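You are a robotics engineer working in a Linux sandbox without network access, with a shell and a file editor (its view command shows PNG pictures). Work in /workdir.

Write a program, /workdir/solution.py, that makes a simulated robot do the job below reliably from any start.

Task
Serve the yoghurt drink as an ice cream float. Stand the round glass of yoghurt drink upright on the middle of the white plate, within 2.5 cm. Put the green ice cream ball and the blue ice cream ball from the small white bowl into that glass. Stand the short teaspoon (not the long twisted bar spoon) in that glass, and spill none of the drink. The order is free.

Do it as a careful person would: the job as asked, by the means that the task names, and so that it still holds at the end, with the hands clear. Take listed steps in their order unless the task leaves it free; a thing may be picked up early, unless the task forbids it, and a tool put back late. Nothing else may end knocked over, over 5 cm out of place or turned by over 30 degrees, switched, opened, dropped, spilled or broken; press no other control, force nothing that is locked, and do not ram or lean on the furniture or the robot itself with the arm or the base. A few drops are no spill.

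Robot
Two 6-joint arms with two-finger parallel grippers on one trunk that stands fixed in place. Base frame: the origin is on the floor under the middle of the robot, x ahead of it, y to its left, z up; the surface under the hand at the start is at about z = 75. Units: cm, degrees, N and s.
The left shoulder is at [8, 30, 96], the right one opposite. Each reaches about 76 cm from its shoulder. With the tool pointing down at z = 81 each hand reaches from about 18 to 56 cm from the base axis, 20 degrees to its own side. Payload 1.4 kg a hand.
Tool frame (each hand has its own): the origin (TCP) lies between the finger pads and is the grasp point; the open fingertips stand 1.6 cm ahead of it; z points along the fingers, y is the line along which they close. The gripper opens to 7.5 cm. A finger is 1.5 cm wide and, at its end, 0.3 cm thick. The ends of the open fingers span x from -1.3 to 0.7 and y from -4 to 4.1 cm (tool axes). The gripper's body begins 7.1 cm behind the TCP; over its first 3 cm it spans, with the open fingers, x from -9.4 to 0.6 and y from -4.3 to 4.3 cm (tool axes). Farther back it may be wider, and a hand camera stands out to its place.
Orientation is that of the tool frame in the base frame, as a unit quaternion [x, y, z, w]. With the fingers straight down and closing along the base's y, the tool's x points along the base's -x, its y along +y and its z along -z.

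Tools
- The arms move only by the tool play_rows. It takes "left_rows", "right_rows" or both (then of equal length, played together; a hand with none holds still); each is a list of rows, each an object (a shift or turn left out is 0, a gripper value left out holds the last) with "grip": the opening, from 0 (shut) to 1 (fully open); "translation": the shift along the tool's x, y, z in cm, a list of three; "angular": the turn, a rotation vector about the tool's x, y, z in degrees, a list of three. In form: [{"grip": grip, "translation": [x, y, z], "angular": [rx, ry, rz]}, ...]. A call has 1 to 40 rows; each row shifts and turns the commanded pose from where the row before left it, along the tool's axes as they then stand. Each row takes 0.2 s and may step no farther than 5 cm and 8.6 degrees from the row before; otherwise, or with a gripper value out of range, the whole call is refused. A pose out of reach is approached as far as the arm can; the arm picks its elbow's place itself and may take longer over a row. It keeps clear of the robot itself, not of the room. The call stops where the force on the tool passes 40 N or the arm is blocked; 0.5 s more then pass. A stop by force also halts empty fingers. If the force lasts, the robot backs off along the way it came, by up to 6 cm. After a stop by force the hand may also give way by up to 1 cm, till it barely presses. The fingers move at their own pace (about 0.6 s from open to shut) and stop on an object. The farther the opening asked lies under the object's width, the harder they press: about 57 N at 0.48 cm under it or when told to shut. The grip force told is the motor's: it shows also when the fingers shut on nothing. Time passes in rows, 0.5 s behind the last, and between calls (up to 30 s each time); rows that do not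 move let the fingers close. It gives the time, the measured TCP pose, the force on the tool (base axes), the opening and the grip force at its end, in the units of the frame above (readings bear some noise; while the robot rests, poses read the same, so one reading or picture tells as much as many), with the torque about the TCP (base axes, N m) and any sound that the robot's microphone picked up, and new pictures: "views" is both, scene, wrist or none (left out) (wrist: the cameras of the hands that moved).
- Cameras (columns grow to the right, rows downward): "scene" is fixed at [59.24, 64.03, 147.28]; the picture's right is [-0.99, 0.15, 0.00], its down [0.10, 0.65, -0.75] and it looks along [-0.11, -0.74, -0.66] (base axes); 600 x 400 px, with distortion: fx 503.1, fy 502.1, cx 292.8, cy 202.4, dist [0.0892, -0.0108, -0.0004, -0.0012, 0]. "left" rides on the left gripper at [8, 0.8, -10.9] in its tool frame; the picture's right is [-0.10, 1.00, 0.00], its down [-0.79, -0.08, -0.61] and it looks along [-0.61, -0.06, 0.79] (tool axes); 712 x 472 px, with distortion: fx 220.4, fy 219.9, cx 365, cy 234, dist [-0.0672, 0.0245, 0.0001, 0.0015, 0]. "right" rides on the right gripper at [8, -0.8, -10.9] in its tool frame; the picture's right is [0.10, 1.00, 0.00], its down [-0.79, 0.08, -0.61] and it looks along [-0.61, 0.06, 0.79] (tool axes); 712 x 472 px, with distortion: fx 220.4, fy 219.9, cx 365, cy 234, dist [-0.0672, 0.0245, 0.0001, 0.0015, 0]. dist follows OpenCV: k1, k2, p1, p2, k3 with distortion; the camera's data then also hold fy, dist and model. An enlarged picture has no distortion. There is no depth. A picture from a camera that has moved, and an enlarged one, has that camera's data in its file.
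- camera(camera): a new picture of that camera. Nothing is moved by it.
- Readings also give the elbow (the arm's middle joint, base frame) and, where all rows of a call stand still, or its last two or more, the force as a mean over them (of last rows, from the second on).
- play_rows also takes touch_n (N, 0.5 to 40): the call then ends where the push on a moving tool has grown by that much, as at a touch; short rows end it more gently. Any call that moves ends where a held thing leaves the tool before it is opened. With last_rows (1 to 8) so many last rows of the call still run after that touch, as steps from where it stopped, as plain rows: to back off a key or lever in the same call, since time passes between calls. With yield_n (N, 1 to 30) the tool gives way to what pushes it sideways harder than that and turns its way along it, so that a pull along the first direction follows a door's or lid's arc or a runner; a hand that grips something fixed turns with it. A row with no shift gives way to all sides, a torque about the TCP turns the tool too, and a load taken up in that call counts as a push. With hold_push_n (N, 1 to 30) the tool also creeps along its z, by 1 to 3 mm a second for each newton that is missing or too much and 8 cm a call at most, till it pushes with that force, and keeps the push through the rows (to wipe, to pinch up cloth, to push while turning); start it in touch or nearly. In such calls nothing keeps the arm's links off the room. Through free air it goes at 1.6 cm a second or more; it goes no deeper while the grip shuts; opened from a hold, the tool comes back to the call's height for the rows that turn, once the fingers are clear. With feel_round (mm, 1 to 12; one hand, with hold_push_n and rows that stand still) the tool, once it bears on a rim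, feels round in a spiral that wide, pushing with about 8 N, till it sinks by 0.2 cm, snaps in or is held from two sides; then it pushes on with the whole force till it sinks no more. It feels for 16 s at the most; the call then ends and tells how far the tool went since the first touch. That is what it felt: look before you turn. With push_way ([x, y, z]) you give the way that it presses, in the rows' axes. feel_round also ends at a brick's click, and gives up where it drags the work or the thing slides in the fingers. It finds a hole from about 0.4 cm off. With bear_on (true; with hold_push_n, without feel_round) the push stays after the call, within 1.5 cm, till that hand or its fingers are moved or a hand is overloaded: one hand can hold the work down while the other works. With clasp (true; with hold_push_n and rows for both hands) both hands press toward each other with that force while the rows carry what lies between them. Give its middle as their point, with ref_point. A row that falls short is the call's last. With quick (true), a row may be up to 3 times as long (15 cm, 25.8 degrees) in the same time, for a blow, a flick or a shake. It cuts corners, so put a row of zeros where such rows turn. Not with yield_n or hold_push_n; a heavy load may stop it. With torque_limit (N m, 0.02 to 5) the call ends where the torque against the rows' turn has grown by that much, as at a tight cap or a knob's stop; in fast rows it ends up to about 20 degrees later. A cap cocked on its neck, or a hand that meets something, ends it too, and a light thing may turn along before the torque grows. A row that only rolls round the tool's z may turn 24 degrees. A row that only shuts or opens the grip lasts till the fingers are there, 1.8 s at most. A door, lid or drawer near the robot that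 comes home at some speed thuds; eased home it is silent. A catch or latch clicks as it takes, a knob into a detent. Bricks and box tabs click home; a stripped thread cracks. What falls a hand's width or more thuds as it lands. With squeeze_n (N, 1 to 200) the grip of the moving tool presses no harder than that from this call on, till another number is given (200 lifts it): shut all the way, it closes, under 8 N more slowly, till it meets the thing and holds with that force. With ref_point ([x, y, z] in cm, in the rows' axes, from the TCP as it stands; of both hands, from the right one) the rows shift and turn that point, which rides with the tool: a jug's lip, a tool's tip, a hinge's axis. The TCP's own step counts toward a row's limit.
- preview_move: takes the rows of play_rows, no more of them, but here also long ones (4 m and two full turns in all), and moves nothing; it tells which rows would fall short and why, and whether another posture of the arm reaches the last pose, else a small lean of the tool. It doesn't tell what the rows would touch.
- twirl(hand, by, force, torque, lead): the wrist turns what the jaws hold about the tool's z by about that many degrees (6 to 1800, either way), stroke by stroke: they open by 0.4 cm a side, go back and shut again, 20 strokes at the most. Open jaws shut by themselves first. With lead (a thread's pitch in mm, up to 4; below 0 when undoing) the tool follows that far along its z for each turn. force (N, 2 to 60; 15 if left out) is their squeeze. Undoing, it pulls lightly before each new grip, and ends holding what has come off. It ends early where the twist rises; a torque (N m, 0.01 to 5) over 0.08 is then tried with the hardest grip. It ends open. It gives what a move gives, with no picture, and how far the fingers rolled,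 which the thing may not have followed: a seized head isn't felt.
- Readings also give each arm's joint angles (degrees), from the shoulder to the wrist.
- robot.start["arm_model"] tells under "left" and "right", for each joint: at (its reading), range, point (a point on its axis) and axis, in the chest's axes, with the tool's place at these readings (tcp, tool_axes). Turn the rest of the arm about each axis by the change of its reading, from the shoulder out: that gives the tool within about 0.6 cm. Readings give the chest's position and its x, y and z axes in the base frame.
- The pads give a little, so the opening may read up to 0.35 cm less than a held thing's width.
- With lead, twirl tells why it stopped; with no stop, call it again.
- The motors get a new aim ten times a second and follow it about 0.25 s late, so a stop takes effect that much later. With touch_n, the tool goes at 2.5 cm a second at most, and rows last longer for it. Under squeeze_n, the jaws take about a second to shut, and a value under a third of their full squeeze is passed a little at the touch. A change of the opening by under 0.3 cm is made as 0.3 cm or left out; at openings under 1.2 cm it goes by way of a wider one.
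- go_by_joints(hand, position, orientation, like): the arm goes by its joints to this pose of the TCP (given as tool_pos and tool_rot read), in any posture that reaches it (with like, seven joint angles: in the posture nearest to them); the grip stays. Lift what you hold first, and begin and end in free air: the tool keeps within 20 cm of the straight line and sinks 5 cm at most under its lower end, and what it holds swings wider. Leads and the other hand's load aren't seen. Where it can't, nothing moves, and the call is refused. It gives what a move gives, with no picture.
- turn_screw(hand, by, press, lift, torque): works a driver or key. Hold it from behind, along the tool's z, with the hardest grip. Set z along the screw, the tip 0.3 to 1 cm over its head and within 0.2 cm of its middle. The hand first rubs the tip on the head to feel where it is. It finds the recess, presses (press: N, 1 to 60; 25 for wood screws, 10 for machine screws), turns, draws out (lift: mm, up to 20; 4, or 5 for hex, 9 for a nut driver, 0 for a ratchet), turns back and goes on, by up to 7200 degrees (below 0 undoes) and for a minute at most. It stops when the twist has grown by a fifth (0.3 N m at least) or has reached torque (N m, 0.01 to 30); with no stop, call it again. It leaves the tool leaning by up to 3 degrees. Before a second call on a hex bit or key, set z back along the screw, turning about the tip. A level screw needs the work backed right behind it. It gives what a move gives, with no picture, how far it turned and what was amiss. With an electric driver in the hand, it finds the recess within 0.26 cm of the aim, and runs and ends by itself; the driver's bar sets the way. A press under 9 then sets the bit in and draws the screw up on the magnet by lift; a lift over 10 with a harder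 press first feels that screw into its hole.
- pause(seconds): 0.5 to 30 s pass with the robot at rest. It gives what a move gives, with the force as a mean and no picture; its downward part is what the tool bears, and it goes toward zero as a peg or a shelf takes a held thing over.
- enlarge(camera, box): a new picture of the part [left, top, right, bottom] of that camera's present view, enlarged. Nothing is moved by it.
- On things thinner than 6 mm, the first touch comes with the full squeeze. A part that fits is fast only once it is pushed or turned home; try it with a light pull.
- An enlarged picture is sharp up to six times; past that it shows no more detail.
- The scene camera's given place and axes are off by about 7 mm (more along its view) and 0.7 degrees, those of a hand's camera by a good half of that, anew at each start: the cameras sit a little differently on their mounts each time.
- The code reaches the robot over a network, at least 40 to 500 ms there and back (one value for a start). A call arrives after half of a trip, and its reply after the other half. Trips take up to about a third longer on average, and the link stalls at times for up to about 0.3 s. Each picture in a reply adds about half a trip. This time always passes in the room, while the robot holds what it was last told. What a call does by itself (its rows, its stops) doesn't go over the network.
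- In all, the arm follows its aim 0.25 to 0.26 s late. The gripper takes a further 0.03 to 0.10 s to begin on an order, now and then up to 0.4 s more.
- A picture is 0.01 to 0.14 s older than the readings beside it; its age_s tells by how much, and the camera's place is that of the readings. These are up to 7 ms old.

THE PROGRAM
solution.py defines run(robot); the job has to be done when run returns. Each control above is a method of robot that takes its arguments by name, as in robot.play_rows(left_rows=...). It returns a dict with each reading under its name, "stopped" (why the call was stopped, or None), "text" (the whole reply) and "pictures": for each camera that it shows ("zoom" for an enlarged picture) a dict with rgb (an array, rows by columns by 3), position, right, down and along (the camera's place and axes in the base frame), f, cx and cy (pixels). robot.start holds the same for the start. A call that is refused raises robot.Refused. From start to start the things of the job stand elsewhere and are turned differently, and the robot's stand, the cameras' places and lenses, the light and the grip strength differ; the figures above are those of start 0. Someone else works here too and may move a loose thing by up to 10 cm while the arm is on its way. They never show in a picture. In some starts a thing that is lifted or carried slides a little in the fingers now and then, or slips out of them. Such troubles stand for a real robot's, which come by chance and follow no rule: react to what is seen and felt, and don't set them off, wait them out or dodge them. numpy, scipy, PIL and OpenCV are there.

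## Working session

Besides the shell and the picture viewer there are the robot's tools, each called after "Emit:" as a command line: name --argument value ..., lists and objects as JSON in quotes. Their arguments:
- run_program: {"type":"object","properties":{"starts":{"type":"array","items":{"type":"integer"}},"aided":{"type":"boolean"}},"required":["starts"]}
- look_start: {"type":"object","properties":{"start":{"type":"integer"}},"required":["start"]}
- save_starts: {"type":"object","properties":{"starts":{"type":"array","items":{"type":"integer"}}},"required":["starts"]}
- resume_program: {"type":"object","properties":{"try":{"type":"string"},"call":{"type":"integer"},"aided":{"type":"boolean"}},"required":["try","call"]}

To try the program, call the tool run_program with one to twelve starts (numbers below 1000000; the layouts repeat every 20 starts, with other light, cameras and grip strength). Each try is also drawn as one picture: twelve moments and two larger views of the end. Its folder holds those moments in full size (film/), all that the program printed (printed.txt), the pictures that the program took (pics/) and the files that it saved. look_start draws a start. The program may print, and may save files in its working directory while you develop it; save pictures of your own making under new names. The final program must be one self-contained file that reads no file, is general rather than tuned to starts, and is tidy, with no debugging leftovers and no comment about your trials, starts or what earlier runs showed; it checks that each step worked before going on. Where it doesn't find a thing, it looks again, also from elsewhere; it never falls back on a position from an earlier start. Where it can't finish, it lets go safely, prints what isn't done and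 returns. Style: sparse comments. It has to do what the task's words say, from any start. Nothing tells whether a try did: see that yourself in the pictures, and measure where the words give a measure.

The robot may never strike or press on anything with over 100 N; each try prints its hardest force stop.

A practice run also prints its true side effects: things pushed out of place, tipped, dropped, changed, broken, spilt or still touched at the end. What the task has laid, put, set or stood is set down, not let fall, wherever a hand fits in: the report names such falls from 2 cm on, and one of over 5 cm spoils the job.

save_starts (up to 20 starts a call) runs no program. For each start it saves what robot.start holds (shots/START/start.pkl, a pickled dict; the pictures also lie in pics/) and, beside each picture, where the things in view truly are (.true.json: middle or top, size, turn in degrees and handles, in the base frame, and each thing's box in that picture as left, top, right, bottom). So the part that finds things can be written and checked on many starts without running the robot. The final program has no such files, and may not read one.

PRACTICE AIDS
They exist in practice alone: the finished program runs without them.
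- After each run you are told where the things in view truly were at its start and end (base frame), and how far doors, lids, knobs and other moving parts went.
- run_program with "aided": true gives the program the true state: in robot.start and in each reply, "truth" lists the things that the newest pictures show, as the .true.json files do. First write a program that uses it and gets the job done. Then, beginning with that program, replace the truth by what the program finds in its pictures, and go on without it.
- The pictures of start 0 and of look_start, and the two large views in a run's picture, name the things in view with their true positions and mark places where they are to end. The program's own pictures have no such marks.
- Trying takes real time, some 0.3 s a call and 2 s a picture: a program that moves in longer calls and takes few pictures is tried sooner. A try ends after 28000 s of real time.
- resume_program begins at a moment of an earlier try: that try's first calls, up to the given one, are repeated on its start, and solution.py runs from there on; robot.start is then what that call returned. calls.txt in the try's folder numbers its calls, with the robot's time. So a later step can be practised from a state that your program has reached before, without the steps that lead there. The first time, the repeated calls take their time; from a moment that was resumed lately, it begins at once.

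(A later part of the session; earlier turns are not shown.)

```bash
cd /workdir && ls && wc -l src/*.py && cat build.sh && cat src/base.py src/find.py
```

```text
__pycache__
bak
build.sh
pics
runs
see_v2.py.bak
shots
solution.py
src
start0
tools
  218 src/arm.py
   45 src/arm0.py
   96 src/arm1.py
  106 src/base.py
   81 src/dev.py
   19 src/e1.py
   28 src/e2.py
   31 src/e3.py
   40 src/e4.py
   71 src/e5.py
  170 src/find.py
   59 src/fit.py
  729 src/job.py
   88 src/room.py
  166 src/see.py
 1947 total
#!/bin/bash
# build.sh [final]
cd /workdir/src
if [ "$1" = final ]; then cat base.py find.py fit.py see.py arm.py room.py job.py | grep -v '#D$' > ../solution.py
else cat base.py find.py fit.py see.py arm.py room.py dev.py job.py > ../solution.py; fi
python3 -m py_compile ../solution.py && wc -l ../solution.py
import contextlib
import copy
import itertools
from typing import NamedTuple

import numpy as np
import cv2
from scipy.ndimage import distance_transform_edt, map_coordinates
from scipy.spatial.transform import Rotation as Rot

UP = np.array([0.0, 0.0, 1.0])


def unit(v):
    v = np.asarray(v, float)
    return v / np.linalg.norm(v, axis=-1, keepdims=True)


def rotvec(v):
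    return Rot.from_rotvec(v).as_matrix()


def logrot(R):
    return Rot.from_matrix(R).as_rotvec()


def tool_frame(yaw, pitch, roll=0.0):
    """Fingers down, pitched outward by pitch toward the heading yaw, then rolled about them."""
    down = np.diag([-1.0, 1.0, -1.0])
    return Rot.from_euler('ZY', [yaw, -pitch], degrees=True).as_matrix() @ down @ rotvec([0, 0, np.radians(roll)])


class View:
    def __init__(self, pic):
        self.rgb = np.asarray(pic['rgb'])
        self.p = np.array(pic['position'], float)
        u, _, vt = np.linalg.svd(np.array([pic['right'], pic['down'], pic['along']], float).T)
        self.R = u @ vt
        self.K = np.array([[pic['f'], 0, pic['cx']], [0, pic.get('fy', pic['f']), pic['cy']], [0, 0, 1]], float)
        self.dist = np.array(pic.get('dist', np.zeros(5)), float)
        self.open = np.ones(self.rgb.shape[:2], bool)

    def project(self, pts):
        c = (np.asarray(pts, float) - self.p) @ self.R
        z = np.maximum(c[..., 2], 1e-3)
        x, y = c[..., 0] / z, c[..., 1] / z
        k1, k2, p1, p2, k3 = self.dist
        r2 = x * x + y * y
        g = 1 + r2 * (k1 + r2 * (k2 + r2 * k3))
        xd = x * g + 2 * p1 * x * y + p2 * (r2 + 2 * x * x)
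        yd = y * g + p1 * (r2 + 2 * y * y) + 2 * p2 * x * y
        return np.stack([self.K[0, 0] * xd + self.K[0, 2], self.K[1, 1] * yd + self.K[1, 2]], -1)

    def sees(self, pts, margin=0):
        c = (np.asarray(pts, float) - self.p) @ self.R
        px, (h, w) = self.project(pts), self.rgb.shape[:2]
        ahead = c[..., 2] > 0.35 * np.linalg.norm(c, axis=-1)
        inside = np.all((px >= margin) & (px <= np.array([w, h]) - 1 - margin), axis=-1)
        return ahead & inside & self.open[px[..., 1].clip(0, h - 1).astype(int), px[..., 0].clip(0, w - 1).astype(int)]

    def rays(self, px):
        px = np.asarray(px, float)
        n = cv2.undistortPointsIter(px.reshape(-1, 1, 2), self.K, self.dist, None, None, (cv2.TERM_CRITERIA_COUNT, 20, 0))
        d = np.c_[n.reshape(-1, 2), np.ones(len(n))] @ self.R.T
        return unit(d).reshape(px.shape[:-1] + (3,))

    def on_plane(self, px, z):
        d = self.rays(px)
        return self.p + d * ((z - self.p[2]) / d[..., 2])[..., None]


class Kinematics:
    def __init__(self, model, chest_pos, chest_axes):
        C, c = np.array(chest_axes, float).T, np.array(chest_pos, float)
        self.live = [i for i, a in enumerate(model['axis']) if np.linalg.norm(a) > 0.5]
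        self.at = np.array(model['at'])[self.live]
        self.range = np.array(model['range'])[self.live]
        self.point = np.array(model['point'])[self.live] @ C.T + c
        self.axis = unit(np.array(model['axis'])[self.live] @ C.T)
        self.tcp = C @ np.array(model['tcp']) + c
        u, _, vt = np.linalg.svd(C @ np.array(model['tool_axes']).T)
        self.R0 = u @ vt

    def forward(self, q):
        R, t = np.eye(3), np.zeros(3)
        points, axes = [], []
        turns = rotvec(self.axis * np.radians(q - self.at)[:, None])
        for p, a, Q in zip(self.point, self.axis, turns):
            points.append(R @ p + t)
            axes.append(R @ a)
            t = t + R @ (p - Q @ p)
            R = R @ Q
        return R @ self.tcp + t, R @ self.R0, np.array(points), np.array(axes)

    def inverse(self, p, R, q0, margin=2.0):
        lo, hi = self.range[:, 0] + margin, self.range[:, 1] - margin
        q = np.clip(q0, lo, hi)
        for _ in range(40):
            pp, RR, pts, ax = self.forward(q)
            e = np.r_[p - pp, 20 * logrot(R @ RR.T)]
            if np.linalg.norm(e) < 0.02:
                break
            J = np.r_[np.cross(ax, pp - pts).T, 20 * ax.T]
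            dq = np.degrees(np.linalg.solve(J.T @ J + 1.0 * np.eye(len(q)), J.T @ e))
            q = np.clip(q + dq * min(1, 25 / np.abs(dq).max()), lo, hi)
        return q, float(np.linalg.norm(e))

TABLE = 75.0
PLATFORM = np.array([[-30, -43, 0], [16, 43, 84]])
PLATE_R, PLATE_H, PLATE_FLOOR = 8.42, 1.9, 0.6
BOWL_R, BOWL_H, BOWL_FLOOR = 5.8, 4.6, 0.5
BALL_R = 1.2
GLASS_Z = np.array([0, 0.3, 0.8, 1.5, 2.2, 3, 4, 5, 6, 7, 8, 8.8])
GLASS_R = np.array([2.66, 3.22, 3.6, 3.88, 3.99, 4.03, 4.0, 3.88, 3.68, 3.45, 3.22, 3.08])
RIM_R, RIM_H, DRINK_R, DRINK_H = 3.1, 9.05, 3.8, 3.2
SPOON_L = 14.0


def channels(rgb):
    """Log brightness, yellowness and greenness."""
    r, g, b = np.log(rgb.astype(np.float32) + 12).transpose(2, 0, 1)
    return np.dstack([(r + g + b) / 3, (r + g) / 2 - b, g - (r + b) / 2])


def blur(img, sigma):
    return cv2.GaussianBlur(img, (0, 0), sigma)


def correlate(img, kernel):
    return cv2.filter2D(img.astype(np.float32), -1, kernel.astype(np.float32), borderType=cv2.BORDER_CONSTANT)


class Plan:
    """A picture resampled onto level planes; rows run along x, columns along y."""

    def __init__(self, view, xs=(12, 90), ys=(-55, 60), cell=0.2):
        self.view, self.cell = view, cell
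        self.x, self.y = np.arange(*xs, cell), np.arange(*ys, cell)
        self.source = channels(view.rgb)
        centre = np.array([self.x.mean(), self.y.mean(), TABLE])
        per_cell = view.K[0, 0] * cell / np.linalg.norm(centre - view.p)
        if per_cell > 1.5:
            self.source = blur(self.source, 0.4 * per_cell)

    @classmethod
    def around(cls, view, centre, reach, cell):
        return cls(view, (centre[0] - reach, centre[0] + reach), (centre[1] - reach, centre[1] + reach), cell)

    def distance(self, centre):
        return np.hypot(self.x[:, None] - centre[0], self.y - centre[1])

    def points(self, z):
        return np.stack(np.broadcast_arrays(self.x[:, None], self.y[None], z), -1)

    def covered(self, z):
        """How far each place lies behind the edge of the robot's platform, as the camera sees it."""
        pts, eye = self.points(z), self.view.p
        overhead = pts + (eye - pts) * np.clip((PLATFORM[1, 2] - z) / (eye[2] - z), 0, 1)
        return np.minimum(PLATFORM[1, 0] - np.minimum(pts[..., 0] + 1, overhead[..., 0]), PLATFORM[1, 1] - np.abs(overhead[..., 1]))

    def layer(self, z):
        pts = self.points(z)
        px = self.view.project(pts).astype(np.float32)
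        img = cv2.remap(self.source, px[..., 0], px[..., 1], cv2.INTER_LINEAR, borderMode=cv2.BORDER_REPLICATE)
        return img, self.view.sees(pts, 2) & (self.covered(z) < 0)

    def offsets(self, reach):
        a = np.arange(-np.ceil(reach / self.cell), np.ceil(reach / self.cell) + 1) * self.cell
        return np.meshgrid(a, a, indexing='ij')

    def ring(self, z, radius, floor=0.012):
        """How well the edges round each place follow a level circle: 1 at most."""
        img, seen = self.layer(z)
        g = blur(img[..., 0], 0.8)
        gx, gy = cv2.Sobel(g, -1, 0, 1) / 8, cv2.Sobel(g, -1, 1, 0) / 8
        norm = seen / (blur(gx * gx + gy * gy, 1.0) + floor ** 2)
        dx, dy = self.offsets(radius + 1)
        k = np.exp(-0.5 * ((np.hypot(dx, dy) - radius) / (0.8 * self.cell)) ** 2)
        k, a = k / k.sum(), 2 * np.arctan2(dy, dx)
        return correlate((gx * gx - gy * gy) * norm, k * np.cos(a)) + correlate(2 * gx * gy * norm, k * np.sin(a))

    def disc(self, img, outer, inner=-1.0):
        r = np.hypot(*self.offsets(outer))
        k = (r <= outer) & (r > inner)
        return correlate(img, k / k.sum())

    def peaks(self, score, count=3, apart=4.0):
        score, out = score.copy(), []
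        for _ in range(count):
            i, j = np.unravel_index(score.argmax(), score.shape)
            out.append((float(score[i, j]), np.array([self.x[i], self.y[j]])))
            score[self.distance(out[-1][1]) < apart] = -np.inf
        return out

    def table_colour(self):
        img, seen = self.layer(TABLE)
        return np.median(img[seen] if seen.any() else self.source.reshape(-1, 3), axis=0)

    def plate(self):
        return self.ring(TABLE + PLATE_H, PLATE_R)

    def bowl(self):
        img, _ = self.layer(TABLE + BOWL_H)
        return self.ring(TABLE + BOWL_H, BOWL_R - 0.1) * np.minimum(self.disc(self.plain(img), BOWL_R - 0.8) / 0.3, 1)

    def glass(self, foot=TABLE):
        ref = self.table_colour()
        img, seen = self.layer(foot + DRINK_H)
        d = img - ref
        drink = np.clip(np.maximum(d[..., 1] / 0.2, (img[..., 0] - 5.35) / 0.1), 0, 1) * (d[..., 0] > -0.3) * (d[..., 1] < 0.6) * seen
        fill = self.disc(drink, DRINK_R - 0.5)
        return fill * (self.ring(foot + RIM_H, RIM_R) + self.ring(foot + DRINK_H, DRINK_R)).clip(0)

    def plain(self, img):
        """How much each place looks like bare counter or white china."""
        d = img - self.table_colour()
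        gx, gy = np.gradient(blur(img[..., 0], 0.2 / self.cell), self.cell)
        odd = (d[..., 0] / 0.7) ** 4 + (d[..., 1] / 0.16) ** 2 + (d[..., 2] / 0.08) ** 2 + (gx * gx + gy * gy) / 0.35 ** 2
        return np.exp(-odd)

    def tint(self, colour, z):
        img, seen = self.layer(z)
        d = img - self.table_colour()
        cold, warm = d[..., 2] - d[..., 1] / 2, d[..., 1] + 2 * d[..., 2] / 3
        tint = np.minimum(cold / 0.06, warm / 0.2) if colour == 'green' else np.minimum(cold / 0.15, -d[..., 1] / 0.15)
        return tint.clip(0, 1) * seen

    def ball(self, colour, z):
        img, tint = self.layer(z)[0], self.tint(colour, z)
        spot = self.disc(tint, BALL_R - 0.2) - 1.5 * self.disc(tint, BALL_R + 1.6, BALL_R + 0.7)
        return spot * np.minimum(self.disc(self.plain(img), BALL_R + 3, BALL_R + 0.7) / 0.5, 1)

    def spoons(self, z=TABLE, headings=range(0, 360, 6), where=True):
        """The likeliest teaspoons, each as score, middle and way from handle to bowl. A part may lie under the platform."""
        (img, seen), depth = self.layer(z + 0.7), self.covered(z + 0.7)
        level = (img[..., 0] * 40).astype(np.uint8)
        ground = cv2.medianBlur(level, 2 * int(3.5 / self.cell) + 1) / 40
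        tint = np.linalg.norm(img[..., 1:] - self.table_colour()[1:], axis=-1)
        mark = np.tanh((np.hypot(img[..., 0] - ground, tint) / 0.2) ** 2) * self.view.sees(self.points(z + 0.7), 2) * (depth < 1.2)
        for score, centre in self.peaks(self.plate(), 1):
            if score > 0.6:
                mark *= np.where(np.abs(self.distance(centre) - PLATE_R) < 1.0, 0.5, 1)
        under, clear = depth > -0.5, seen & (depth < -2)
        metal, plain = np.where(under, 0.55, mark), self.plain(img) * clear
        dx, dy = self.offsets(SPOON_L / 2 + 3)
        best, heading = np.full(seen.shape, -1.0), np.zeros(seen.shape)

        def mean(img, part):
            return correlate(img, part / part.sum())
        for h in np.radians(headings):
            u, v = dx * np.cos(h) + dy * np.sin(h), dy * np.cos(h) - dx * np.sin(h)
            oval, off, handle = np.hypot((u - 4.8) / 2.15, v / 1.45), np.abs(v), (u > -6.6) & (u < 1.8)
            neck, grip = mean(metal, handle & (u > -2) & (off < 0.22)), mean(metal, handle & (u < -2) & (off < 0.3))
            flank = np.maximum(*(mean(mark, handle & (side * v > 0.8) & (side * v < 1.6)) for side in (1, -1)))
            beyond = np.maximum(*(mean(mark, (side * u > 7.7) & (side * u < 10) & (off < 0.4)) for side in (1, -1)))
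            cup = mean(metal, oval < 0.9) - mean(mark, (oval > 1.3) & (oval < 1.8))
            around = (np.abs(u) < 9.5) & (off < 3.5) & (oval > 1.5) & ((off > 1.3) | (u < -8))
            score = cup.clip(0) ** 0.4 * ((neck - flank).clip(0) * (grip - flank).clip(0) * (grip - 0.7 * beyond).clip(0)) ** 0.2
            score *= np.minimum((mean(plain, around) + 0.05) / (0.75 * mean(clear, around) + 0.07), 1)
            score *= (4 - 5 * mean(under, (np.abs(u) < 7) & (off < 0.3))).clip(0, 1)
            heading[score > best], best = h, np.maximum(best, score)
        for score, xy in self.peaks(best * where, 3, 6.0):
            h = heading.flat[self.distance(xy).argmin()]
            way = np.array([np.cos(h), np.sin(h), 0])
            if not self.long_stem(mark, xy + 4.8 * way[:2], h):
                yield score, np.r_[xy, z], way

    def long_stem(self, mark, scoop, heading):
        """Whether the stem runs on past where a teaspoon's would end."""
        angle = heading + np.radians(np.linspace(-12, 12, 33))[:, None, None]
        back, aside = np.arange(3, 17, 0.25)[:, None], np.array([-0.9, 0, 0.9])
        x, y = scoop[0] - back * np.cos(angle) - aside * np.sin(angle), scoop[1] - back * np.sin(angle) + aside * np.cos(angle)
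        across = map_coordinates(mark, [(x - self.x[0]) / self.cell, (y - self.y[0]) / self.cell], order=1)
        ridge = across[..., 1] - across[..., ::2].max(-1)
        ridge = ridge[ridge.sum(1).argmax()]
        return ridge[back[:, 0] > 13].mean() > max(0.4 * ridge[back[:, 0] < 11].mean(), 0.1)
```

```bash
cd /workdir && cat src/fit.py src/see.py
```

```text
def linear(rgb):
    """Brightness, yellowness and greenness as parts of the picture's usual brightness."""
    r, g, b = rgb.astype(np.float32).transpose(2, 0, 1) / max(np.percentile(rgb[::4, ::4], 75), 60)
    return np.dstack([(r + g + b) / 3, (r + g) / 2 - b, g - (r + b) / 2]).astype(np.float32)


def sample(img, px):
    px = px.astype(np.float32)
    return np.vstack([cv2.remap(img, px[i:i + 30000], None, cv2.INTER_LINEAR, borderMode=cv2.BORDER_REPLICATE) for i in range(0, len(px), 30000)])


def snap(sharp, soft, px, normal, sign, reach, floor):
    """The strongest step across each outline point that is no soft shadow: its place and its weight (0 to 1).

    sign holds the expected change of each channel along the normal; all zeros takes any step."""
    steps = np.linspace(-reach, reach, 2 * int(np.ceil(2 * reach)) + 1)
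    along = np.stack([-normal[:, 1], normal[:, 0]], -1)
    line = px[:, None] + normal[:, None] * steps[None, :, None]

    def rise(img, shifts):
        slope = np.gradient(sum(sample(img, line + k * along[:, None]) for k in shifts) / len(shifts), steps, axis=1)
        return np.where(sign.any(axis=1)[:, None], np.einsum('nsc,nc->ns', slope, sign), np.linalg.norm(slope, axis=2)).clip(0)
    gain = (rise(sharp, (-3, -1.5, 0, 1.5, 3)) - rise(soft, (0,))).clip(0) * (1 - 0.4 * (steps / reach) ** 2)
    k = gain[:, 1:-1].argmax(1) + 1
    lo, top, hi = (gain[np.arange(len(px)), k + i] for i in (-1, 0, 1))
    shift = steps[k] + (steps[1] - steps[0]) * np.clip(0.5 * (lo - hi) / np.minimum(lo - 2 * top + hi, -1e-9), -1, 1)
    return px + normal * shift[:, None], top ** 2 / (top ** 2 + floor ** 2) * (top >= np.maximum(lo, hi))


def fit_outline(view, outline, x0, mean, spread, reaches, floor=0.007, near=1.0):
    """Moves the parameters till outline(x) -> (pixels, normals, signs, visible) lies on the picture's edges.

    Gives the parameters and the share of the visible outline that found its edge."""
    x = np.array(x0, float)
    for reach in reaches:
        sigma = max(0.8, reach / 6)
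        px, normal, sign, seen = outline(x)
        if seen.sum() < 12:
            return x, 0.0
        edge, weight = snap(view.smoothed(sigma), view.smoothed(2 * sigma + 2.5), px, normal, sign, reach, floor / np.sqrt(sigma))
        weight, scale = weight * seen, max(near * 0.7, reach / 4)
        for _ in range(4):
            miss = ((outline(x)[0] - edge) * normal).sum(1)
            J = np.array([((outline(x + d)[0] - edge) * normal).sum(1) - miss for d in np.diag(spread * 0.01)]).T / 0.01
            w = weight / (1 + (miss / scale) ** 2) ** 2 / scale ** 2 * 0.15
            x = x - spread * np.linalg.solve(J.T @ (J * w[:, None]) + np.eye(len(x)), J.T @ (w * miss) + (x - mean) / spread)
    miss = ((outline(x)[0] - edge) * normal).sum(1)
    return x, float((weight * np.exp(-0.5 * (miss / near) ** 2)).sum() / seen.sum())


def trace(view, pts, tangent, outward):
    """Pixels of outline points and their normals, on the side that outward points to."""
    px = view.project(pts)
    t = unit(view.project(pts + 0.02 * tangent) - px + 1e-9)
    normal = np.stack([t[:, 1], -t[:, 0]], -1)
    side = ((view.project(pts + 0.02 * outward) - px) * normal).sum(1)
    return px, normal * np.where(side < 0, -1, 1)[:, None]


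ANY, DARK, YELLOW = (0.0, 0.0, 0.0), (1.0, 0.0, 0.0), (0.0, -1.5, 0.0)
FINGER_EDGE = np.array([[.65, 1.85, -4], [.65, .68, -1.1], [.65, .22, 1.5], [.65, .13, 1.6], [.65, 0, 1.6], [-.6, 0, 1.6], [-1.7, 0, .4]])
FINGER_HULL = np.array([[.65, 0, 1.6], [.65, .25, 1.6], [-.6, 0, 1.6], [.65, 2.7, -6.1], [-7, 0, -6.1], [-7, 2.7, -6.1], [.65, 0, -7.1]])
BODY_HULL = np.array([[x, y, z] for x in (0.7, -9.4) for y in (-4.6, 4.6) for z in (-6.6, -10)] + [[-3, y, -15] for y in (-4, 4)])


def circle(z, r, count, sign=ANY):
    a = 2 * np.pi * (np.arange(count) + 0.5) / count
    out = np.c_[np.cos(a), np.sin(a), 0 * a]
    return np.hstack([out * r + z * UP, np.cross(UP, out), out, np.tile(sign, (count, 1)), np.ones((count, 1))])


def contour(eye, z, inset, sign):
    """Where the line of sight grazes the glass."""
    r = np.interp(z, GLASS_Z, GLASS_R) - inset
    slope = (np.interp(z + 0.2, GLASS_Z, GLASS_R) - np.interp(z - 0.2, GLASS_Z, GLASS_R)) / 0.4
    c = (r + slope * (eye[2] - z)) / np.hypot(*eye[:2])
    rows = []
    for side in (1, -1):
        a = np.arctan2(eye[1], eye[0]) + side * np.arccos(c.clip(-1, 1))
        pts, normal = np.c_[r * np.cos(a), r * np.sin(a), z], np.c_[np.cos(a), np.sin(a), -slope]
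        rows.append(np.c_[pts, unit(np.cross(normal, pts - eye)), unit(normal), np.tile(sign, (len(z), 1)), np.abs(c) < 0.98])
    return np.vstack(rows)


# An outline's rows hold: place, tangent, outward direction, the step expected there, and whether it shows.
def glass_outline(eye):
    level = circle(DRINK_H, DRINK_R, 72)
    level[level[:, 6:8] @ eye[:2] < DRINK_R, 9:12] = YELLOW
    return np.vstack([level, circle(RIM_H, RIM_R - 0.15, 32), circle(RIM_H, RIM_R + 0.15, 40),
                      contour(eye, 0.55 + 2.5 * np.linspace(0, 1, 24) ** 1.5, 0.08, YELLOW),
                      contour(eye, np.linspace(3.6, 8.6, 16), 0.03, ANY)])


def plate_outline(eye):
    return np.vstack([circle(PLATE_H, PLATE_R, 200), circle(PLATE_H - 0.6, PLATE_R - 0.9, 60)])


def bowl_outline(eye):
    return np.vstack([circle(BOWL_H, BOWL_R, 100), circle(BOWL_H, BOWL_R - 0.3, 100), circle(BOWL_FLOOR, 3.3, 40)])


def ball_outline(colour):
    def outline(eye):
        rows = circle(0, BALL_R - 0.07, 60, (0, -1, -1.5) if colour == 'green' else (0, 1.5, 0))
        facing = Rot.align_vectors([unit(eye)], [UP])[0].as_matrix()
        rows[:, :9] = (rows[:, :9].reshape(-1, 3, 3) @ facing.T).reshape(-1, 9)
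        return rows
    return outline


def scoop_outline(axis, side):
    """The rim of the teaspoon's bowl, round its middle."""
    rows = circle(0, 1, 70)
    u, v = rows[:, :2].T
    pts = np.outer(2.15 * u, axis) + np.outer(1.4 * v * (1 - 0.12 * u), side)
    rows[:, :9] = np.c_[pts, unit(np.roll(pts, -1, 0) - np.roll(pts, 1, 0)), unit(pts)]
    return lambda eye: rows


class Look(View):
    """A hand camera's picture, with the tool's pose and the part of it that the hand leaves open."""

    def __init__(self, pic, mount, width):
        super().__init__(pic)
        self.tool = self.R @ mount['R'].T
        self.tcp, self.width = self.p - self.tool @ mount['p'], width
        self.remount(mount['error'])
        self.blurs = {}
        cover = np.zeros(self.rgb.shape[:2], np.uint8)
        for hull in ((FINGER_HULL + [0, width / 2, 0]), (FINGER_HULL + [0, width / 2, 0]) * [1, -1, 1], BODY_HULL):
            cv2.fillConvexPoly(cover, cv2.convexHull(self.project(self.tcp + hull @ self.tool.T).astype(np.int32)), 1)
        self.open = cv2.dilate(cover, np.ones((7, 7), np.uint8)) == 0

    def smoothed(self, sigma):
        if sigma not in self.blurs:
            self.blurs[sigma] = blur(linear(self.rgb), sigma)
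        return self.blurs[sigma]

    def hiding(self, pts):
        look = copy.copy(self)
        cover = cv2.fillConvexPoly(np.zeros(self.open.shape, np.uint8), cv2.convexHull(self.project(pts).clip(-2000, 2000).astype(np.int32)), 1)
        look.open = self.open & (cover == 0)
        return look

    def remount(self, error):
        self.p, self.R = self.p + self.tool @ error[:3], self.R @ rotvec([0, 0, error[3]])
        return self

    def tilted(self, tilt):
        look, turn = copy.copy(self), rotvec([*tilt, 0])
        look.p, look.R, look.tool = self.tcp + turn @ (self.p - self.tcp), turn @ self.R, turn @ self.tool
        return look

    def mount_error(self):
        """How the camera sits off its mount, from where the fingers show."""
        steps = [np.linspace(a, b, max(2, int(np.linalg.norm(b - a) / 0.12)), endpoint=False) for a, b in zip(FINGER_EDGE, FINGER_EDGE[1:])]
        edge = np.vstack(steps) + [0, self.width / 2, 0]
        mid, along = (edge[1:] + edge[:-1]) / 2, unit(edge[1:] - edge[:-1])
        pts, tangent = (np.vstack([a, a * [1, -1, 1]]) @ self.tool.T for a in (mid, along))
        side = np.repeat([1, -1], len(mid))[:, None]

        def outline(x):
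            look = copy.copy(self).remount(x)
            px = look.project(self.tcp + pts)
            t = unit(look.project(self.tcp + pts + 0.02 * tangent) - px)
            return px, np.c_[-t[:, 1], t[:, 0]] * side, np.tile(DARK, (len(px), 1)), np.ones(len(px), bool)
        return fit_outline(self, outline, np.zeros(4), np.zeros(4), np.array([.4, .4, .5, .01]), (14, 10, 6, 4, 3), floor=0.028)

    def seeds(self, shape, mean, spread, count):
        """The likeliest of many random poses, by the edges near their outlines."""
        x = mean + spread * np.random.default_rng(0).normal(size=(count, 5))
        rows = shape(self.tilted(mean[3:]).p - mean[:3])
        rows = rows[rows[:, 12] > 0][::3]
        turn = rotvec(np.c_[x[:, 3:], np.zeros(count)])
        pts = self.tcp + (x[:, None, :3] + rows[:, :3] - self.tcp) @ turn
        px, seen = self.project(pts), self.sees(pts, 3)
        t = unit(self.project(pts + 0.02 * rows[:, 3:6]) - px + 1e-9)
        normal = np.stack([t[..., 1], -t[..., 0]], -1)
        normal *= np.sign(((self.project(pts + 0.02 * rows[:, 6:9]) - px) * normal).sum(-1))[..., None]
        gy, gx = np.gradient(self.smoothed(1.0)[..., 0])
        norm = 1 / (blur(gx * gx + gy * gy, 3.0) + 0.006 ** 2)
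        lines = blur(np.dstack([(gx * gx - gy * gy) * norm, 2 * gx * gy * norm]), 2.5)
        down, across = (sample(g, px) for g in np.gradient(self.smoothed(3.0), axis=(0, 1)))
        nx, ny = normal[..., 0], normal[..., 1]
        c, s = np.moveaxis(sample(lines, px), -1, 0)
        step = ((across * nx[..., None] + down * ny[..., None]) * rows[:, 9:12]).sum(-1)
        hit = np.where(rows[:, 9:12].any(axis=1), np.tanh(step / 0.018), c * (nx * nx - ny * ny) + s * 2 * nx * ny)
        score = (hit * seen).sum(1) / (seen.sum(1) + 0.25 * len(rows)) - 0.004 * (((x - mean) / spread) ** 2).sum(1)
        return x[np.argsort(-score)[:5]]

    def measure(self, shape, foot, reach, tilt=(0, 0), height=0.8, lean=4.0):
        """Fits a round thing near foot, and the hand's unread tilt with it. Gives foot, tilt and the fit's score."""
        mean = np.r_[foot, tilt]
        spread = np.array([reach, reach, height, np.radians(lean), np.radians(lean)])

        def outline(x):
            look = self.tilted(x[3:])
            rows = shape(look.p - x[:3])
            pts = rows[:, :3] + x[:3]
            return *trace(look, pts, rows[:, 3:6], rows[:, 6:9]), rows[:, 9:12], look.sees(pts, 4) & (rows[:, 12] > 0)
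        fits = [fit_outline(self, outline, x, mean, spread, (12, 8, 5, 3, 2.5)) for x in self.seeds(shape, mean, spread, int(3000 + 700 * reach ** 2))]
        x, score = max(((x, score - 0.01 * max((((x - mean) / spread) ** 2).sum() - 6, 0)) for x, score in fits), key=lambda fit: fit[1])
        self.debug = outline(x), fits  #D
        return x[:3], x[3:], score

    def afloat(self, colour, foot):
        """How clearly a ball shows on the drink."""
        plan = Plan.around(self, foot, 14, 0.1)
        return float(plan.disc(plan.tint(colour, foot[2] + DRINK_H + 0.4), 0.7)[plan.distance(foot) < 2.9].max())

    def handle(self, foot):
        """How clearly an unbroken rod runs from the drink up past the rim."""
        a, b, r, s = np.random.default_rng(0).uniform(size=(4, 8000))
        low, high = (np.c_[radius * np.cos(2 * np.pi * angle), radius * np.sin(2 * np.pi * angle), 0 * angle + z]
                     for angle, radius, z in ((a, 1.8 * np.sqrt(r), DRINK_H), (b, 2.0 + 1.2 * s, RIM_H)))
        pts = foot + low[:, None] + (high - low)[:, None] * np.linspace(0.3, 1.6, 39)[:, None]
        px, img, ridge = self.project(pts), self.smoothed(0.7), 0
        run = px[:, -1] - px[:, 0]
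        normal = unit(run)[:, None, ::-1] * [1, -1]
        for aside, width in itertools.product((-1, 0, 1), (2.5, 5.5)):
            left, middle, right = (sample(img, px + (aside + k * width) * normal) for k in (-1, 0, 1))
            ridge = np.maximum(ridge, np.sqrt(((middle - left) * (middle - right)).sum(-1).clip(0)) / np.maximum(middle[..., 0], 0.5))
        return float((np.percentile(ridge * self.sees(pts, 6), 12, axis=1) * (np.linalg.norm(run, axis=1) > 35)).max())
```

```bash
cd /workdir && cat src/arm.py src/room.py src/dev.py
```

```text
FOLDED = np.array([0, 5, 88, 80, 90, 0.0])
OPEN = 7.5
WIDTHS = {'glass': (5.5, 7.35), 'green': (1.2, 2.9), 'blue': (1.2, 2.9), 'spoon': (0.09, 2.9)}
TITLES = {'glass': 'the glass', 'green': 'the green ball', 'blue': 'the blue ball', 'spoon': 'the teaspoon', 'plate': 'the plate', 'bowl': 'the bowl'}


class Trouble(Exception):
    """An attempt did not work out; the step may be tried again."""


class Halted(Trouble):
    """The robot ended a move early."""


class Missing(Trouble):
    """A thing shows nowhere."""


def heading(v):
    return np.degrees(np.arctan2(v[1], v[0]))


def flat(v):
    return np.array([v[0], v[1], 0.0])


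def eased(count):
    s = np.arange(1, count + 1) / count
    return 0.5 * s + 0.25 * (1 - np.cos(np.pi * s))


class Arm:
    """aim is the commanded pose; p and R are the pose as read, which trails it."""

    def __init__(self, robot, side):
        start = robot.start
        self.robot, self.side = robot, side
        self.kin = Kinematics(start['arm_model'][side], start['chest position'], start['chest axes'])
        self.base, self.parked, self.held, self.took = self.kin.point[0], False, None, None
        self.read(start)
        self.aim, self.aim_R = self.p, self.R
        view = View(start['pictures'][side])
        self.mount = {'p': self.R.T @ (view.p - self.p), 'R': self.R.T @ view.R, 'error': np.zeros(4), 'score': 0.0}
        self.calibrate(start['pictures'][side])

    def read(self, reply):
        self.p = np.array(reply[self.side + '_tool_pos'], float)
        self.R = Rot.from_quat(reply[self.side + '_tool_rot']).as_matrix()
        self.q = np.array(reply[self.side + '_joint angles'], float)[self.kin.live]
        self.width, self.force = reply[self.side + '_gripper_width'], reply[self.side + '_finger_force']

    def calibrate(self, pic):
        error, score = Look(pic, dict(self.mount, error=np.zeros(4)), self.width).mount_error()
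        if score > max(self.mount['score'], 0.4):
            self.mount.update(error=error, score=score)

    def look(self):
        pic = self.robot.camera(camera=self.side)['pictures'][self.side]
        if self.width > OPEN - 0.1 and self.mount['score'] < 0.85:
            self.calibrate(pic)
        return Look(pic, self.mount, self.width)

    def close_up(self, look, pts):
        """The part of the last look that shows pts, enlarged."""
        px, size = look.project(pts), np.array(look.rgb.shape[1::-1])
        half = np.minimum((np.ptp(px, axis=0) / size).max().clip(0.17) * size / 2, size / 2 - 1)
        middle = ((px.min(0) + px.max(0)) / 2).clip(half, size - 1 - half)
        reply = self.robot.enlarge(camera=self.side, box=np.r_[middle - half, middle + half].astype(int).tolist())
        return Look(reply['pictures']['zoom'], self.mount, self.width).tilted(logrot(look.tool @ self.R.T)[:2])

    def send(self, poses, grip=None, **options):
        rows, p, R = [], self.aim, self.aim_R
        for p1, R1 in poses:
            rows.append({'translation': (R.T @ (p1 - p)).tolist(), 'angular': np.degrees(logrot(R.T @ R1)).tolist()})
            p, R = p1, R1
        if grip is not None:
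            rows[0]['grip'] = min(grip / OPEN, 1.0)
        try:
            reply = self.robot.play_rows(**{self.side + '_rows': rows}, **options)
        except self.robot.Refused as refusal:
            raise Trouble(f'the {self.side} arm was refused a move: {refusal}')
        self.read(reply)
        log_move(self, reply, p, R, len(rows))  #D
        self.aim, self.aim_R, self.parked = p, R, False
        if reply['stopped']:
            self.settle(reply['stopped'])
        if 'out of reach' in reply['text'] and self.held != 'glass':
            if np.linalg.norm(p - self.p) > 2.5 or np.linalg.norm(logrot(R.T @ self.R)) > 0.15:
                self.settle('it fell short')
            self.aim, self.aim_R = self.p, self.R

    def settle(self, why):
        """After a stop the robot aims at the pose that it has."""
        self.read(self.robot.pause(seconds=1.0))
        self.aim, self.aim_R = self.p, self.R
        raise Halted(f'the {self.side} arm halted: {why}')

    def play(self, poses, grip=None, **options):
        for i in range(0, len(poses), 40):
            self.send(poses[i:i + 40], grip, **options)
            if self.held and not self.holds(self.held):
                raise Trouble(f'the {self.side} hand lost its load')
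            lag = self.p - self.aim
            if self.held != 'glass' and max(lag[2], np.hypot(*lag[:2])) > 2.4:
                self.relax()
                raise Trouble(f'the {self.side} hand met something')

    def line(self, by, R, step, turn):
        w = np.zeros(3) if R is None else logrot(self.aim_R.T @ R)
        count = max(1, int(np.ceil(max(np.linalg.norm(by) / step, np.degrees(np.linalg.norm(w)) / turn))))
        return [(self.aim + np.asarray(by) * s, self.aim_R @ rotvec(w * s)) for s in eased(count)]

    def shift(self, by, R=None, step=1.5, turn=4.0):
        self.play(self.line(by, R, step, turn))

    def relax(self):
        """Takes the command back to where the hand is, so that it no longer presses."""
        self.send(self.line(self.p - self.aim, self.R, 1.0, 3.0))

    def grip(self, width, wait=0, **options):
        self.play([(self.aim, self.aim_R)] * (1 + wait), grip=width, **options)

    def holds(self, name):
        return WIDTHS[name][0] < self.width < WIDTHS[name][1] and self.force > 0.7

    def seize(self, name, squeeze, width=0):
        """A halt while the fingers close tells nothing; their readings afterwards do."""
        before = self.width
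        with contextlib.suppress(Halted):
            self.grip(width, wait=5, squeeze_n=squeeze)
        if not self.holds(name):
            self.grip(before, wait=2)
            raise Trouble(f'{TITLES[name]} was missed')
        self.held, self.took = name, (self.p, self.R)

    def release(self, by):
        self.held = None
        self.grip(self.width + by, wait=3)

    def rise(self, height=13.0):
        """Goes straight up or, where the joints do not allow that, up by the shoulder."""
        by = (TABLE + height - self.p[2]) * UP
        if by[2] < 1:
            return
        q = self.joints()
        if self.kin.inverse(self.aim + by, self.aim_R, q, margin=1.0)[1] < 0.5:
            return self.shift(by, step=1.0)
        raised = [q - np.array([0, angle, 0, 0, 0, 0]) for angle in range(2, 40, 2)]
        self.play(self.path(q, min(raised, key=lambda r: abs(self.kin.forward(r)[0][2] - TABLE - height)), 0, 1.2))

    def reach(self, p, step=1.5, within=0.15, slack=1.7):
        """Goes straight till the reading is at p, without winding the command up by more than slack."""
        self.shift(p - self.p, step=step)
        for _ in range(3):
            if np.linalg.norm(p - self.p) < within or np.linalg.norm(self.aim + p - 2 * self.p) > slack:
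                break
            self.shift(p - self.p, step=step)

    def lower(self, xy, lowest, step=0.4, gently=False):
        """Goes down over xy till the hand bears on something (True) or is at lowest."""
        light, firm = (-0.3, 0.9) if self.held == 'glass' or gently else (0.6, 1.4)
        stalls, moving = 0, False
        for _ in range(int((self.p[2] - lowest) / step) + 14):
            before = self.p[2]
            self.shift(np.r_[np.clip(0.6 * (xy[:2] - self.p[:2]), -0.4, 0.4) * (stalls == 0), -step], step=0.3)
            followed, lag = before - self.p[2] > 0.4 * step, self.p[2] - self.aim[2]
            moving, stalls = moving or followed, 0 if followed else stalls + 1
            if lag > firm or (lag > light and stalls >= (4 if not moving else 1 if gently else 2)):
                return True
            if self.p[2] < lowest:
                break
        return False

    def solve(self, p, R):
        """Joint angles for a pose, or None."""
        turn = heading(p - 20 * R[:, 2] - self.base) * self.kin.axis[0, 2]
        seeds = [np.array([turn, 30, 90, 20, 90, roll]) for roll in (-80, 0, 80)]
        seed = max(seeds, key=lambda q: np.trace(self.kin.forward(q)[1].T @ R))
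        q, miss = self.kin.inverse(p, R, seed, margin=4.0)
        return q if miss < 0.1 else None

    def joints(self):
        return self.kin.inverse(self.aim, self.aim_R, self.q, margin=0.0)[0]

    def path(self, q0, q1, arch, step):
        def poses(shares):
            return [self.kin.forward(q0 + (q1 - q0) * s - np.array([0, arch, 0, 0, 0, 0]) * np.sin(np.pi * s) ** 0.7)[:2] for s in shares]
        fine = poses(np.linspace(0, 1, 25).clip(0, 0.9999))
        size = max(max(np.linalg.norm(a[0] - b[0]) / step, np.degrees(np.linalg.norm(logrot(a[1].T @ b[1]))) / 5.2) for a, b in zip(fine, fine[1:]))
        return poses(eased(int(24 * size) + 1).clip(0, 1 - 1e-9))

    def swing(self, q, body, step=3.0, **options):
        """Goes by the joints, arching the way till body (tool-frame points) stays above the things on the counter."""
        if self.parked:
            self.fold(q[0])
        for arch in (0, 5, 10, 15, 20):
            poses = self.path(self.joints(), q, arch, step)
            heights = [(p + body @ R.T)[:, 2].min() for p, R in poses]
            if min(heights) >= min(TABLE + 12, heights[0] - 0.3, heights[-1] - 0.3):
                break
        self.play(poses, **options)

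    def fold(self, turn=None):
        q = self.joints()
        folded = np.r_[q[0], FOLDED[1:]]
        if np.abs(q - folded).max() > 12:
            self.parked = False
            self.swing(folded, hand_points(self.width))
        if turn is not None and abs(turn - q[0]) > 2:
            self.play(self.path(self.joints(), np.r_[turn, FOLDED[1:]], 0, 3.0))
        self.parked = False

    def park(self):
        if not self.parked:
            self.fold(-50)
            self.parked = True


CLUTTER_H = 11.0
PROFILES = {
    'plate': np.array([[0, PLATE_FLOOR], [4.3, PLATE_FLOOR], [PLATE_R - 0.2, PLATE_H], [PLATE_R, PLATE_H]]),
    'bowl': np.array([[0, BOWL_FLOOR], [3.2, BOWL_FLOOR], [3.7, 1.3], [4.5, 2.3], [5.1, 3.5], [BOWL_R - 0.35, BOWL_H], [BOWL_R, BOWL_H]]),
    'glass': np.array([[0, DRINK_H], [2.9, DRINK_H], [2.95, 9.2], [3.3, 9.2], [4.1, 4.0]]),
    'ball': np.array([[0, BALL_R], [0.6, 1.05], [1.05, 0.6], [BALL_R, 0]])}


def box_points(x, y, z):
    return np.stack(np.meshgrid(x, y, z), -1).reshape(-1, 3)


def hand_points(width):
    """Points on the fingers, the gripper's body, the camera and the wrist, in the tool frame."""
    depth = np.array([0, 0.4, 0.8, 1.3, 1.8, 2.3, 2.9, 3.5, 4.2, 5, 6, 7.7])
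    thick = np.interp(depth, [0, 2.7, 7.7], [0.25, 0.7, 2.6])
    fingers = [np.c_[0.65 - part * (1.25 + 0.85 * depth), side * (width / 2 + thick), 1.6 - depth] for part in (0, 0.5, 1) for side in (1, -1)]
    return np.vstack(fingers + [box_points(np.linspace(-9.4, 0.6, 5), np.linspace(-4.4, 4.4, 5), [-7.1, -10]),
                                box_points([-8, -1], [-3.5, 3.5], [-14, -19, -24, -28]),
                                box_points([7, 8.7, 10.4], [-2.2, 0, 2.2], [-10.2, -13.4]), box_points([1, 4], [-1.5, 1.5], [-13, -16])])


def glass_points():
    return np.vstack([circle(z, r, 16)[:, :3] for z, r in ((0, 2.9), (0.8, 3.7), (3, 4.15), (6, 3.8), (9.3, 3.4))])


def spoon_points(centre, way):
    side = np.cross(UP, way)
    return np.vstack([centre + np.linspace(-7, 7, 12)[:, None] * way, centre + 4.8 * way + 1.45 * side, centre + 4.8 * way - 1.45 * side])


def distance_table(profile):
    r, z = np.meshgrid(np.arange(0, 25, 0.05), np.arange(-5, 25, 0.05), indexing='ij')
    inside = z < np.interp(r, *profile.T, right=-9)
    return 0.05 * (distance_transform_edt(~inside) - distance_transform_edt(inside))


class Room:
    """Where things were last seen, and how far points are from them."""

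    def __init__(self):
        self.at = {}
        self.tables = {kind: distance_table(profile) for kind, profile in PROFILES.items()}
        self.clutter = None

    def ground(self, p):
        tops = [self.at[n][2] + np.interp(np.linalg.norm(flat(p - self.at[n])), *PROFILES[n].T, right=-9) for n in ('plate', 'bowl') if n in self.at]
        return max(tops + [TABLE])

    def gap(self, pts, name):
        d, table = pts - self.at[name], self.tables[name if name in PROFILES else 'ball']
        i, j = np.hypot(d[..., 0], d[..., 1]) / 0.05, (d[..., 2] + 5) / 0.05
        return table[i.clip(0, table.shape[0] - 1).astype(int), j.clip(0, table.shape[1] - 1).astype(int)].min(-1)

    def clearance(self, pts, skip=()):
        """The least distance of each set of points from the robot's platform and the things."""
        gaps = [np.linalg.norm(pts - pts.clip(*PLATFORM), axis=-1).min(-1) - 0.5]
        gaps += [self.gap(pts, name) for name in self.at if name not in skip]
        if self.clutter is not None and 'clutter' not in skip:
            corner, cell, distance = self.clutter
            i, j = np.moveaxis(((pts[..., :2] - corner) / cell).clip(0, np.array(distance.shape) - 1).astype(int), -1, 0)
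            gaps.append(np.maximum(distance[i, j], pts[..., 2] - TABLE - CLUTTER_H).min(-1))
        return np.min(gaps, axis=0)

    def map_clutter(self, looks, centre, way):
        """Takes whatever shows round the spoon, and is neither bare counter nor known, for a tall thing."""
        shown = free = False
        for look in looks:
            plan = Plan.around(look, centre, 26, 0.25)
            img, seen = plan.layer(TABLE)
            bare = plan.plain(img) > 0.62
            for name, radius, height in (('plate', PLATE_R, PLATE_H), ('bowl', BOWL_R, BOWL_H), ('glass', 4, 9.2)):
                for z in np.linspace(0, height, 4) if name in self.at else ():
                    scale = (look.p[2] - TABLE) / max(look.p[2] - TABLE - z, 3)
                    bare |= plan.distance(look.p + scale * (self.at[name] - look.p)) < radius * scale + 2.5
            for spot in spoon_points(centre, way):
                bare |= plan.distance(spot) < 2.0
            busy = cv2.morphologyEx((seen & ~bare).astype(np.uint8), cv2.MORPH_CLOSE, np.ones((5, 5), np.uint8)) > 0
            shown, free = shown | seen, free | (seen & ~busy)
        busy = (shown & ~free & (plan.x[:, None] > PLATFORM[1, 0] + 3)).astype(np.uint8)
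        busy = cv2.morphologyEx(busy, cv2.MORPH_OPEN, cv2.getStructuringElement(cv2.MORPH_ELLIPSE, (17, 17)), borderValue=0)
        self.clutter = (np.array([plan.x[0], plan.y[0]]), plan.cell, distance_transform_edt(busy == 0) * plan.cell) if busy.any() else None

    def shift_clutter(self, by):
        if self.clutter is not None:
            self.clutter[0][:] += by[:2]


import time, pickle
np.set_printoptions(precision=2, suppress=True, linewidth=200)
TRUTH, SPY, FITS = {}, [], []
NAMES = {'plate': 'side plate', 'bowl': 'small bowl', 'glass': 'round glass', 'spoon': 'teaspoon', 'green': 'green ice cream ball', 'blue': 'blue ice cream ball'}
MOVES = open('moves.txt', 'w')


class Spy:
    def __init__(self, robot):
        self.robot, self.start, self.Refused, self.n, self.t, self.spent = robot, robot.start, robot.Refused, 0, 0, {}
        self.t0 = time.time()
        self.note(robot.start)
        SPY.append(self)

    def note(self, r):
        for t in r.get('truth', []):
            TRUTH[t['name']] = t
        self.t = r.get('time', self.t)
        return r

    def __getattr__(self, name):
        def call(**kw):
            t0 = time.time()
            r = self.note(getattr(self.robot, name)(**kw))
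            self.n += 1
            a = self.spent.setdefault(name, [0, 0]); a[0] += 1; a[1] += time.time() - t0
            return r
        return call

    def done(self):
        log('spent', {k: (v[0], round(v[1])) for k, v in self.spent.items()}, round(time.time() - self.t0))


def log(*a):
    line = f'[{SPY[0].n} {SPY[0].t:.0f}s] ' + ' '.join(str(x) for x in a)
    MOVES.write(line + '\n'); MOVES.flush()
    if a[0] in ('spent',):
        print(line)


def rel(name, p):
    t = TRUTH.get(NAMES[name])
    if not t:
        return ''
    c = np.array(t['centre'], float)
    if name not in ('green', 'blue'):
        c[2] = t['foot_top_z'][0]
    return 'd=' + str(np.array(p) - c[:len(p)])


def log_truth(name):
    t = TRUTH.get(NAMES[name])
    if t:
        log('   TRUE', name, t['centre'], 'yaw', t['yaw'], 'tilt', t['tilt'], t['foot_top_z'])


def log_move(arm, r, p, R, n):
    extra = [l[:160] for l in r['text'].split('\n') if not l.startswith(('time', 'left_', 'right_', 'chest')) and 'allow a turn' not in l]
    MOVES.write(f"    . {SPY[0].n} {arm.side[0]} n={n} p={arm.p} lag={arm.p - p} {np.degrees(logrot(arm.R @ R.T)).round(1)} F={r[arm.side + '_wrist_force']} w={arm.width} {r[arm.side + '_finger_force']} {r['stopped'] or ''} {extra or ''}\n")


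def keep(look, **kw):
    FITS.append(dict(n=SPY[0].n, tcp=look.tcp, tool=look.tool, p=look.p, R=look.R, width=look.width, open=np.packbits(look.open), shape=look.open.shape, truth={k: TRUTH.get(v) for k, v in NAMES.items()}, **kw))
    pickle.dump(FITS, open('fits.pkl', 'wb'))


def log_fit(look, name, foot, tilt, score, value=None):
    log('fit', name, foot, 'tilt', np.degrees(tilt).round(1), 'score', round(score, 2), '' if value is None else round(value, 2), rel(name, foot), 'tcp', look.tcp)
    keep(look, name=name, foot=foot, tilt=tilt, score=score, px=look.debug[0][0][look.debug[0][3]])


def log_spoon(look, c, h, score):
    t = TRUTH.get('teaspoon')
    log('fit spoon', c, round(h), 'score', round(score, 2), rel('spoon', c), round((h - t['yaw'] + 180) % 360 - 180) if t else '', 'tcp', look.tcp)
    keep(look, name='spoon', foot=c, tilt=(0, 0), heading=h, score=score, px=look.project(spoon_points(c + 0.7 * UP, rotvec(np.radians(h) * UP)[:, 0])))


def log_clutter(room):
    pickle.dump(room.clutter, open(f'clutter{SPY[0].n}.pkl', 'wb'))
```

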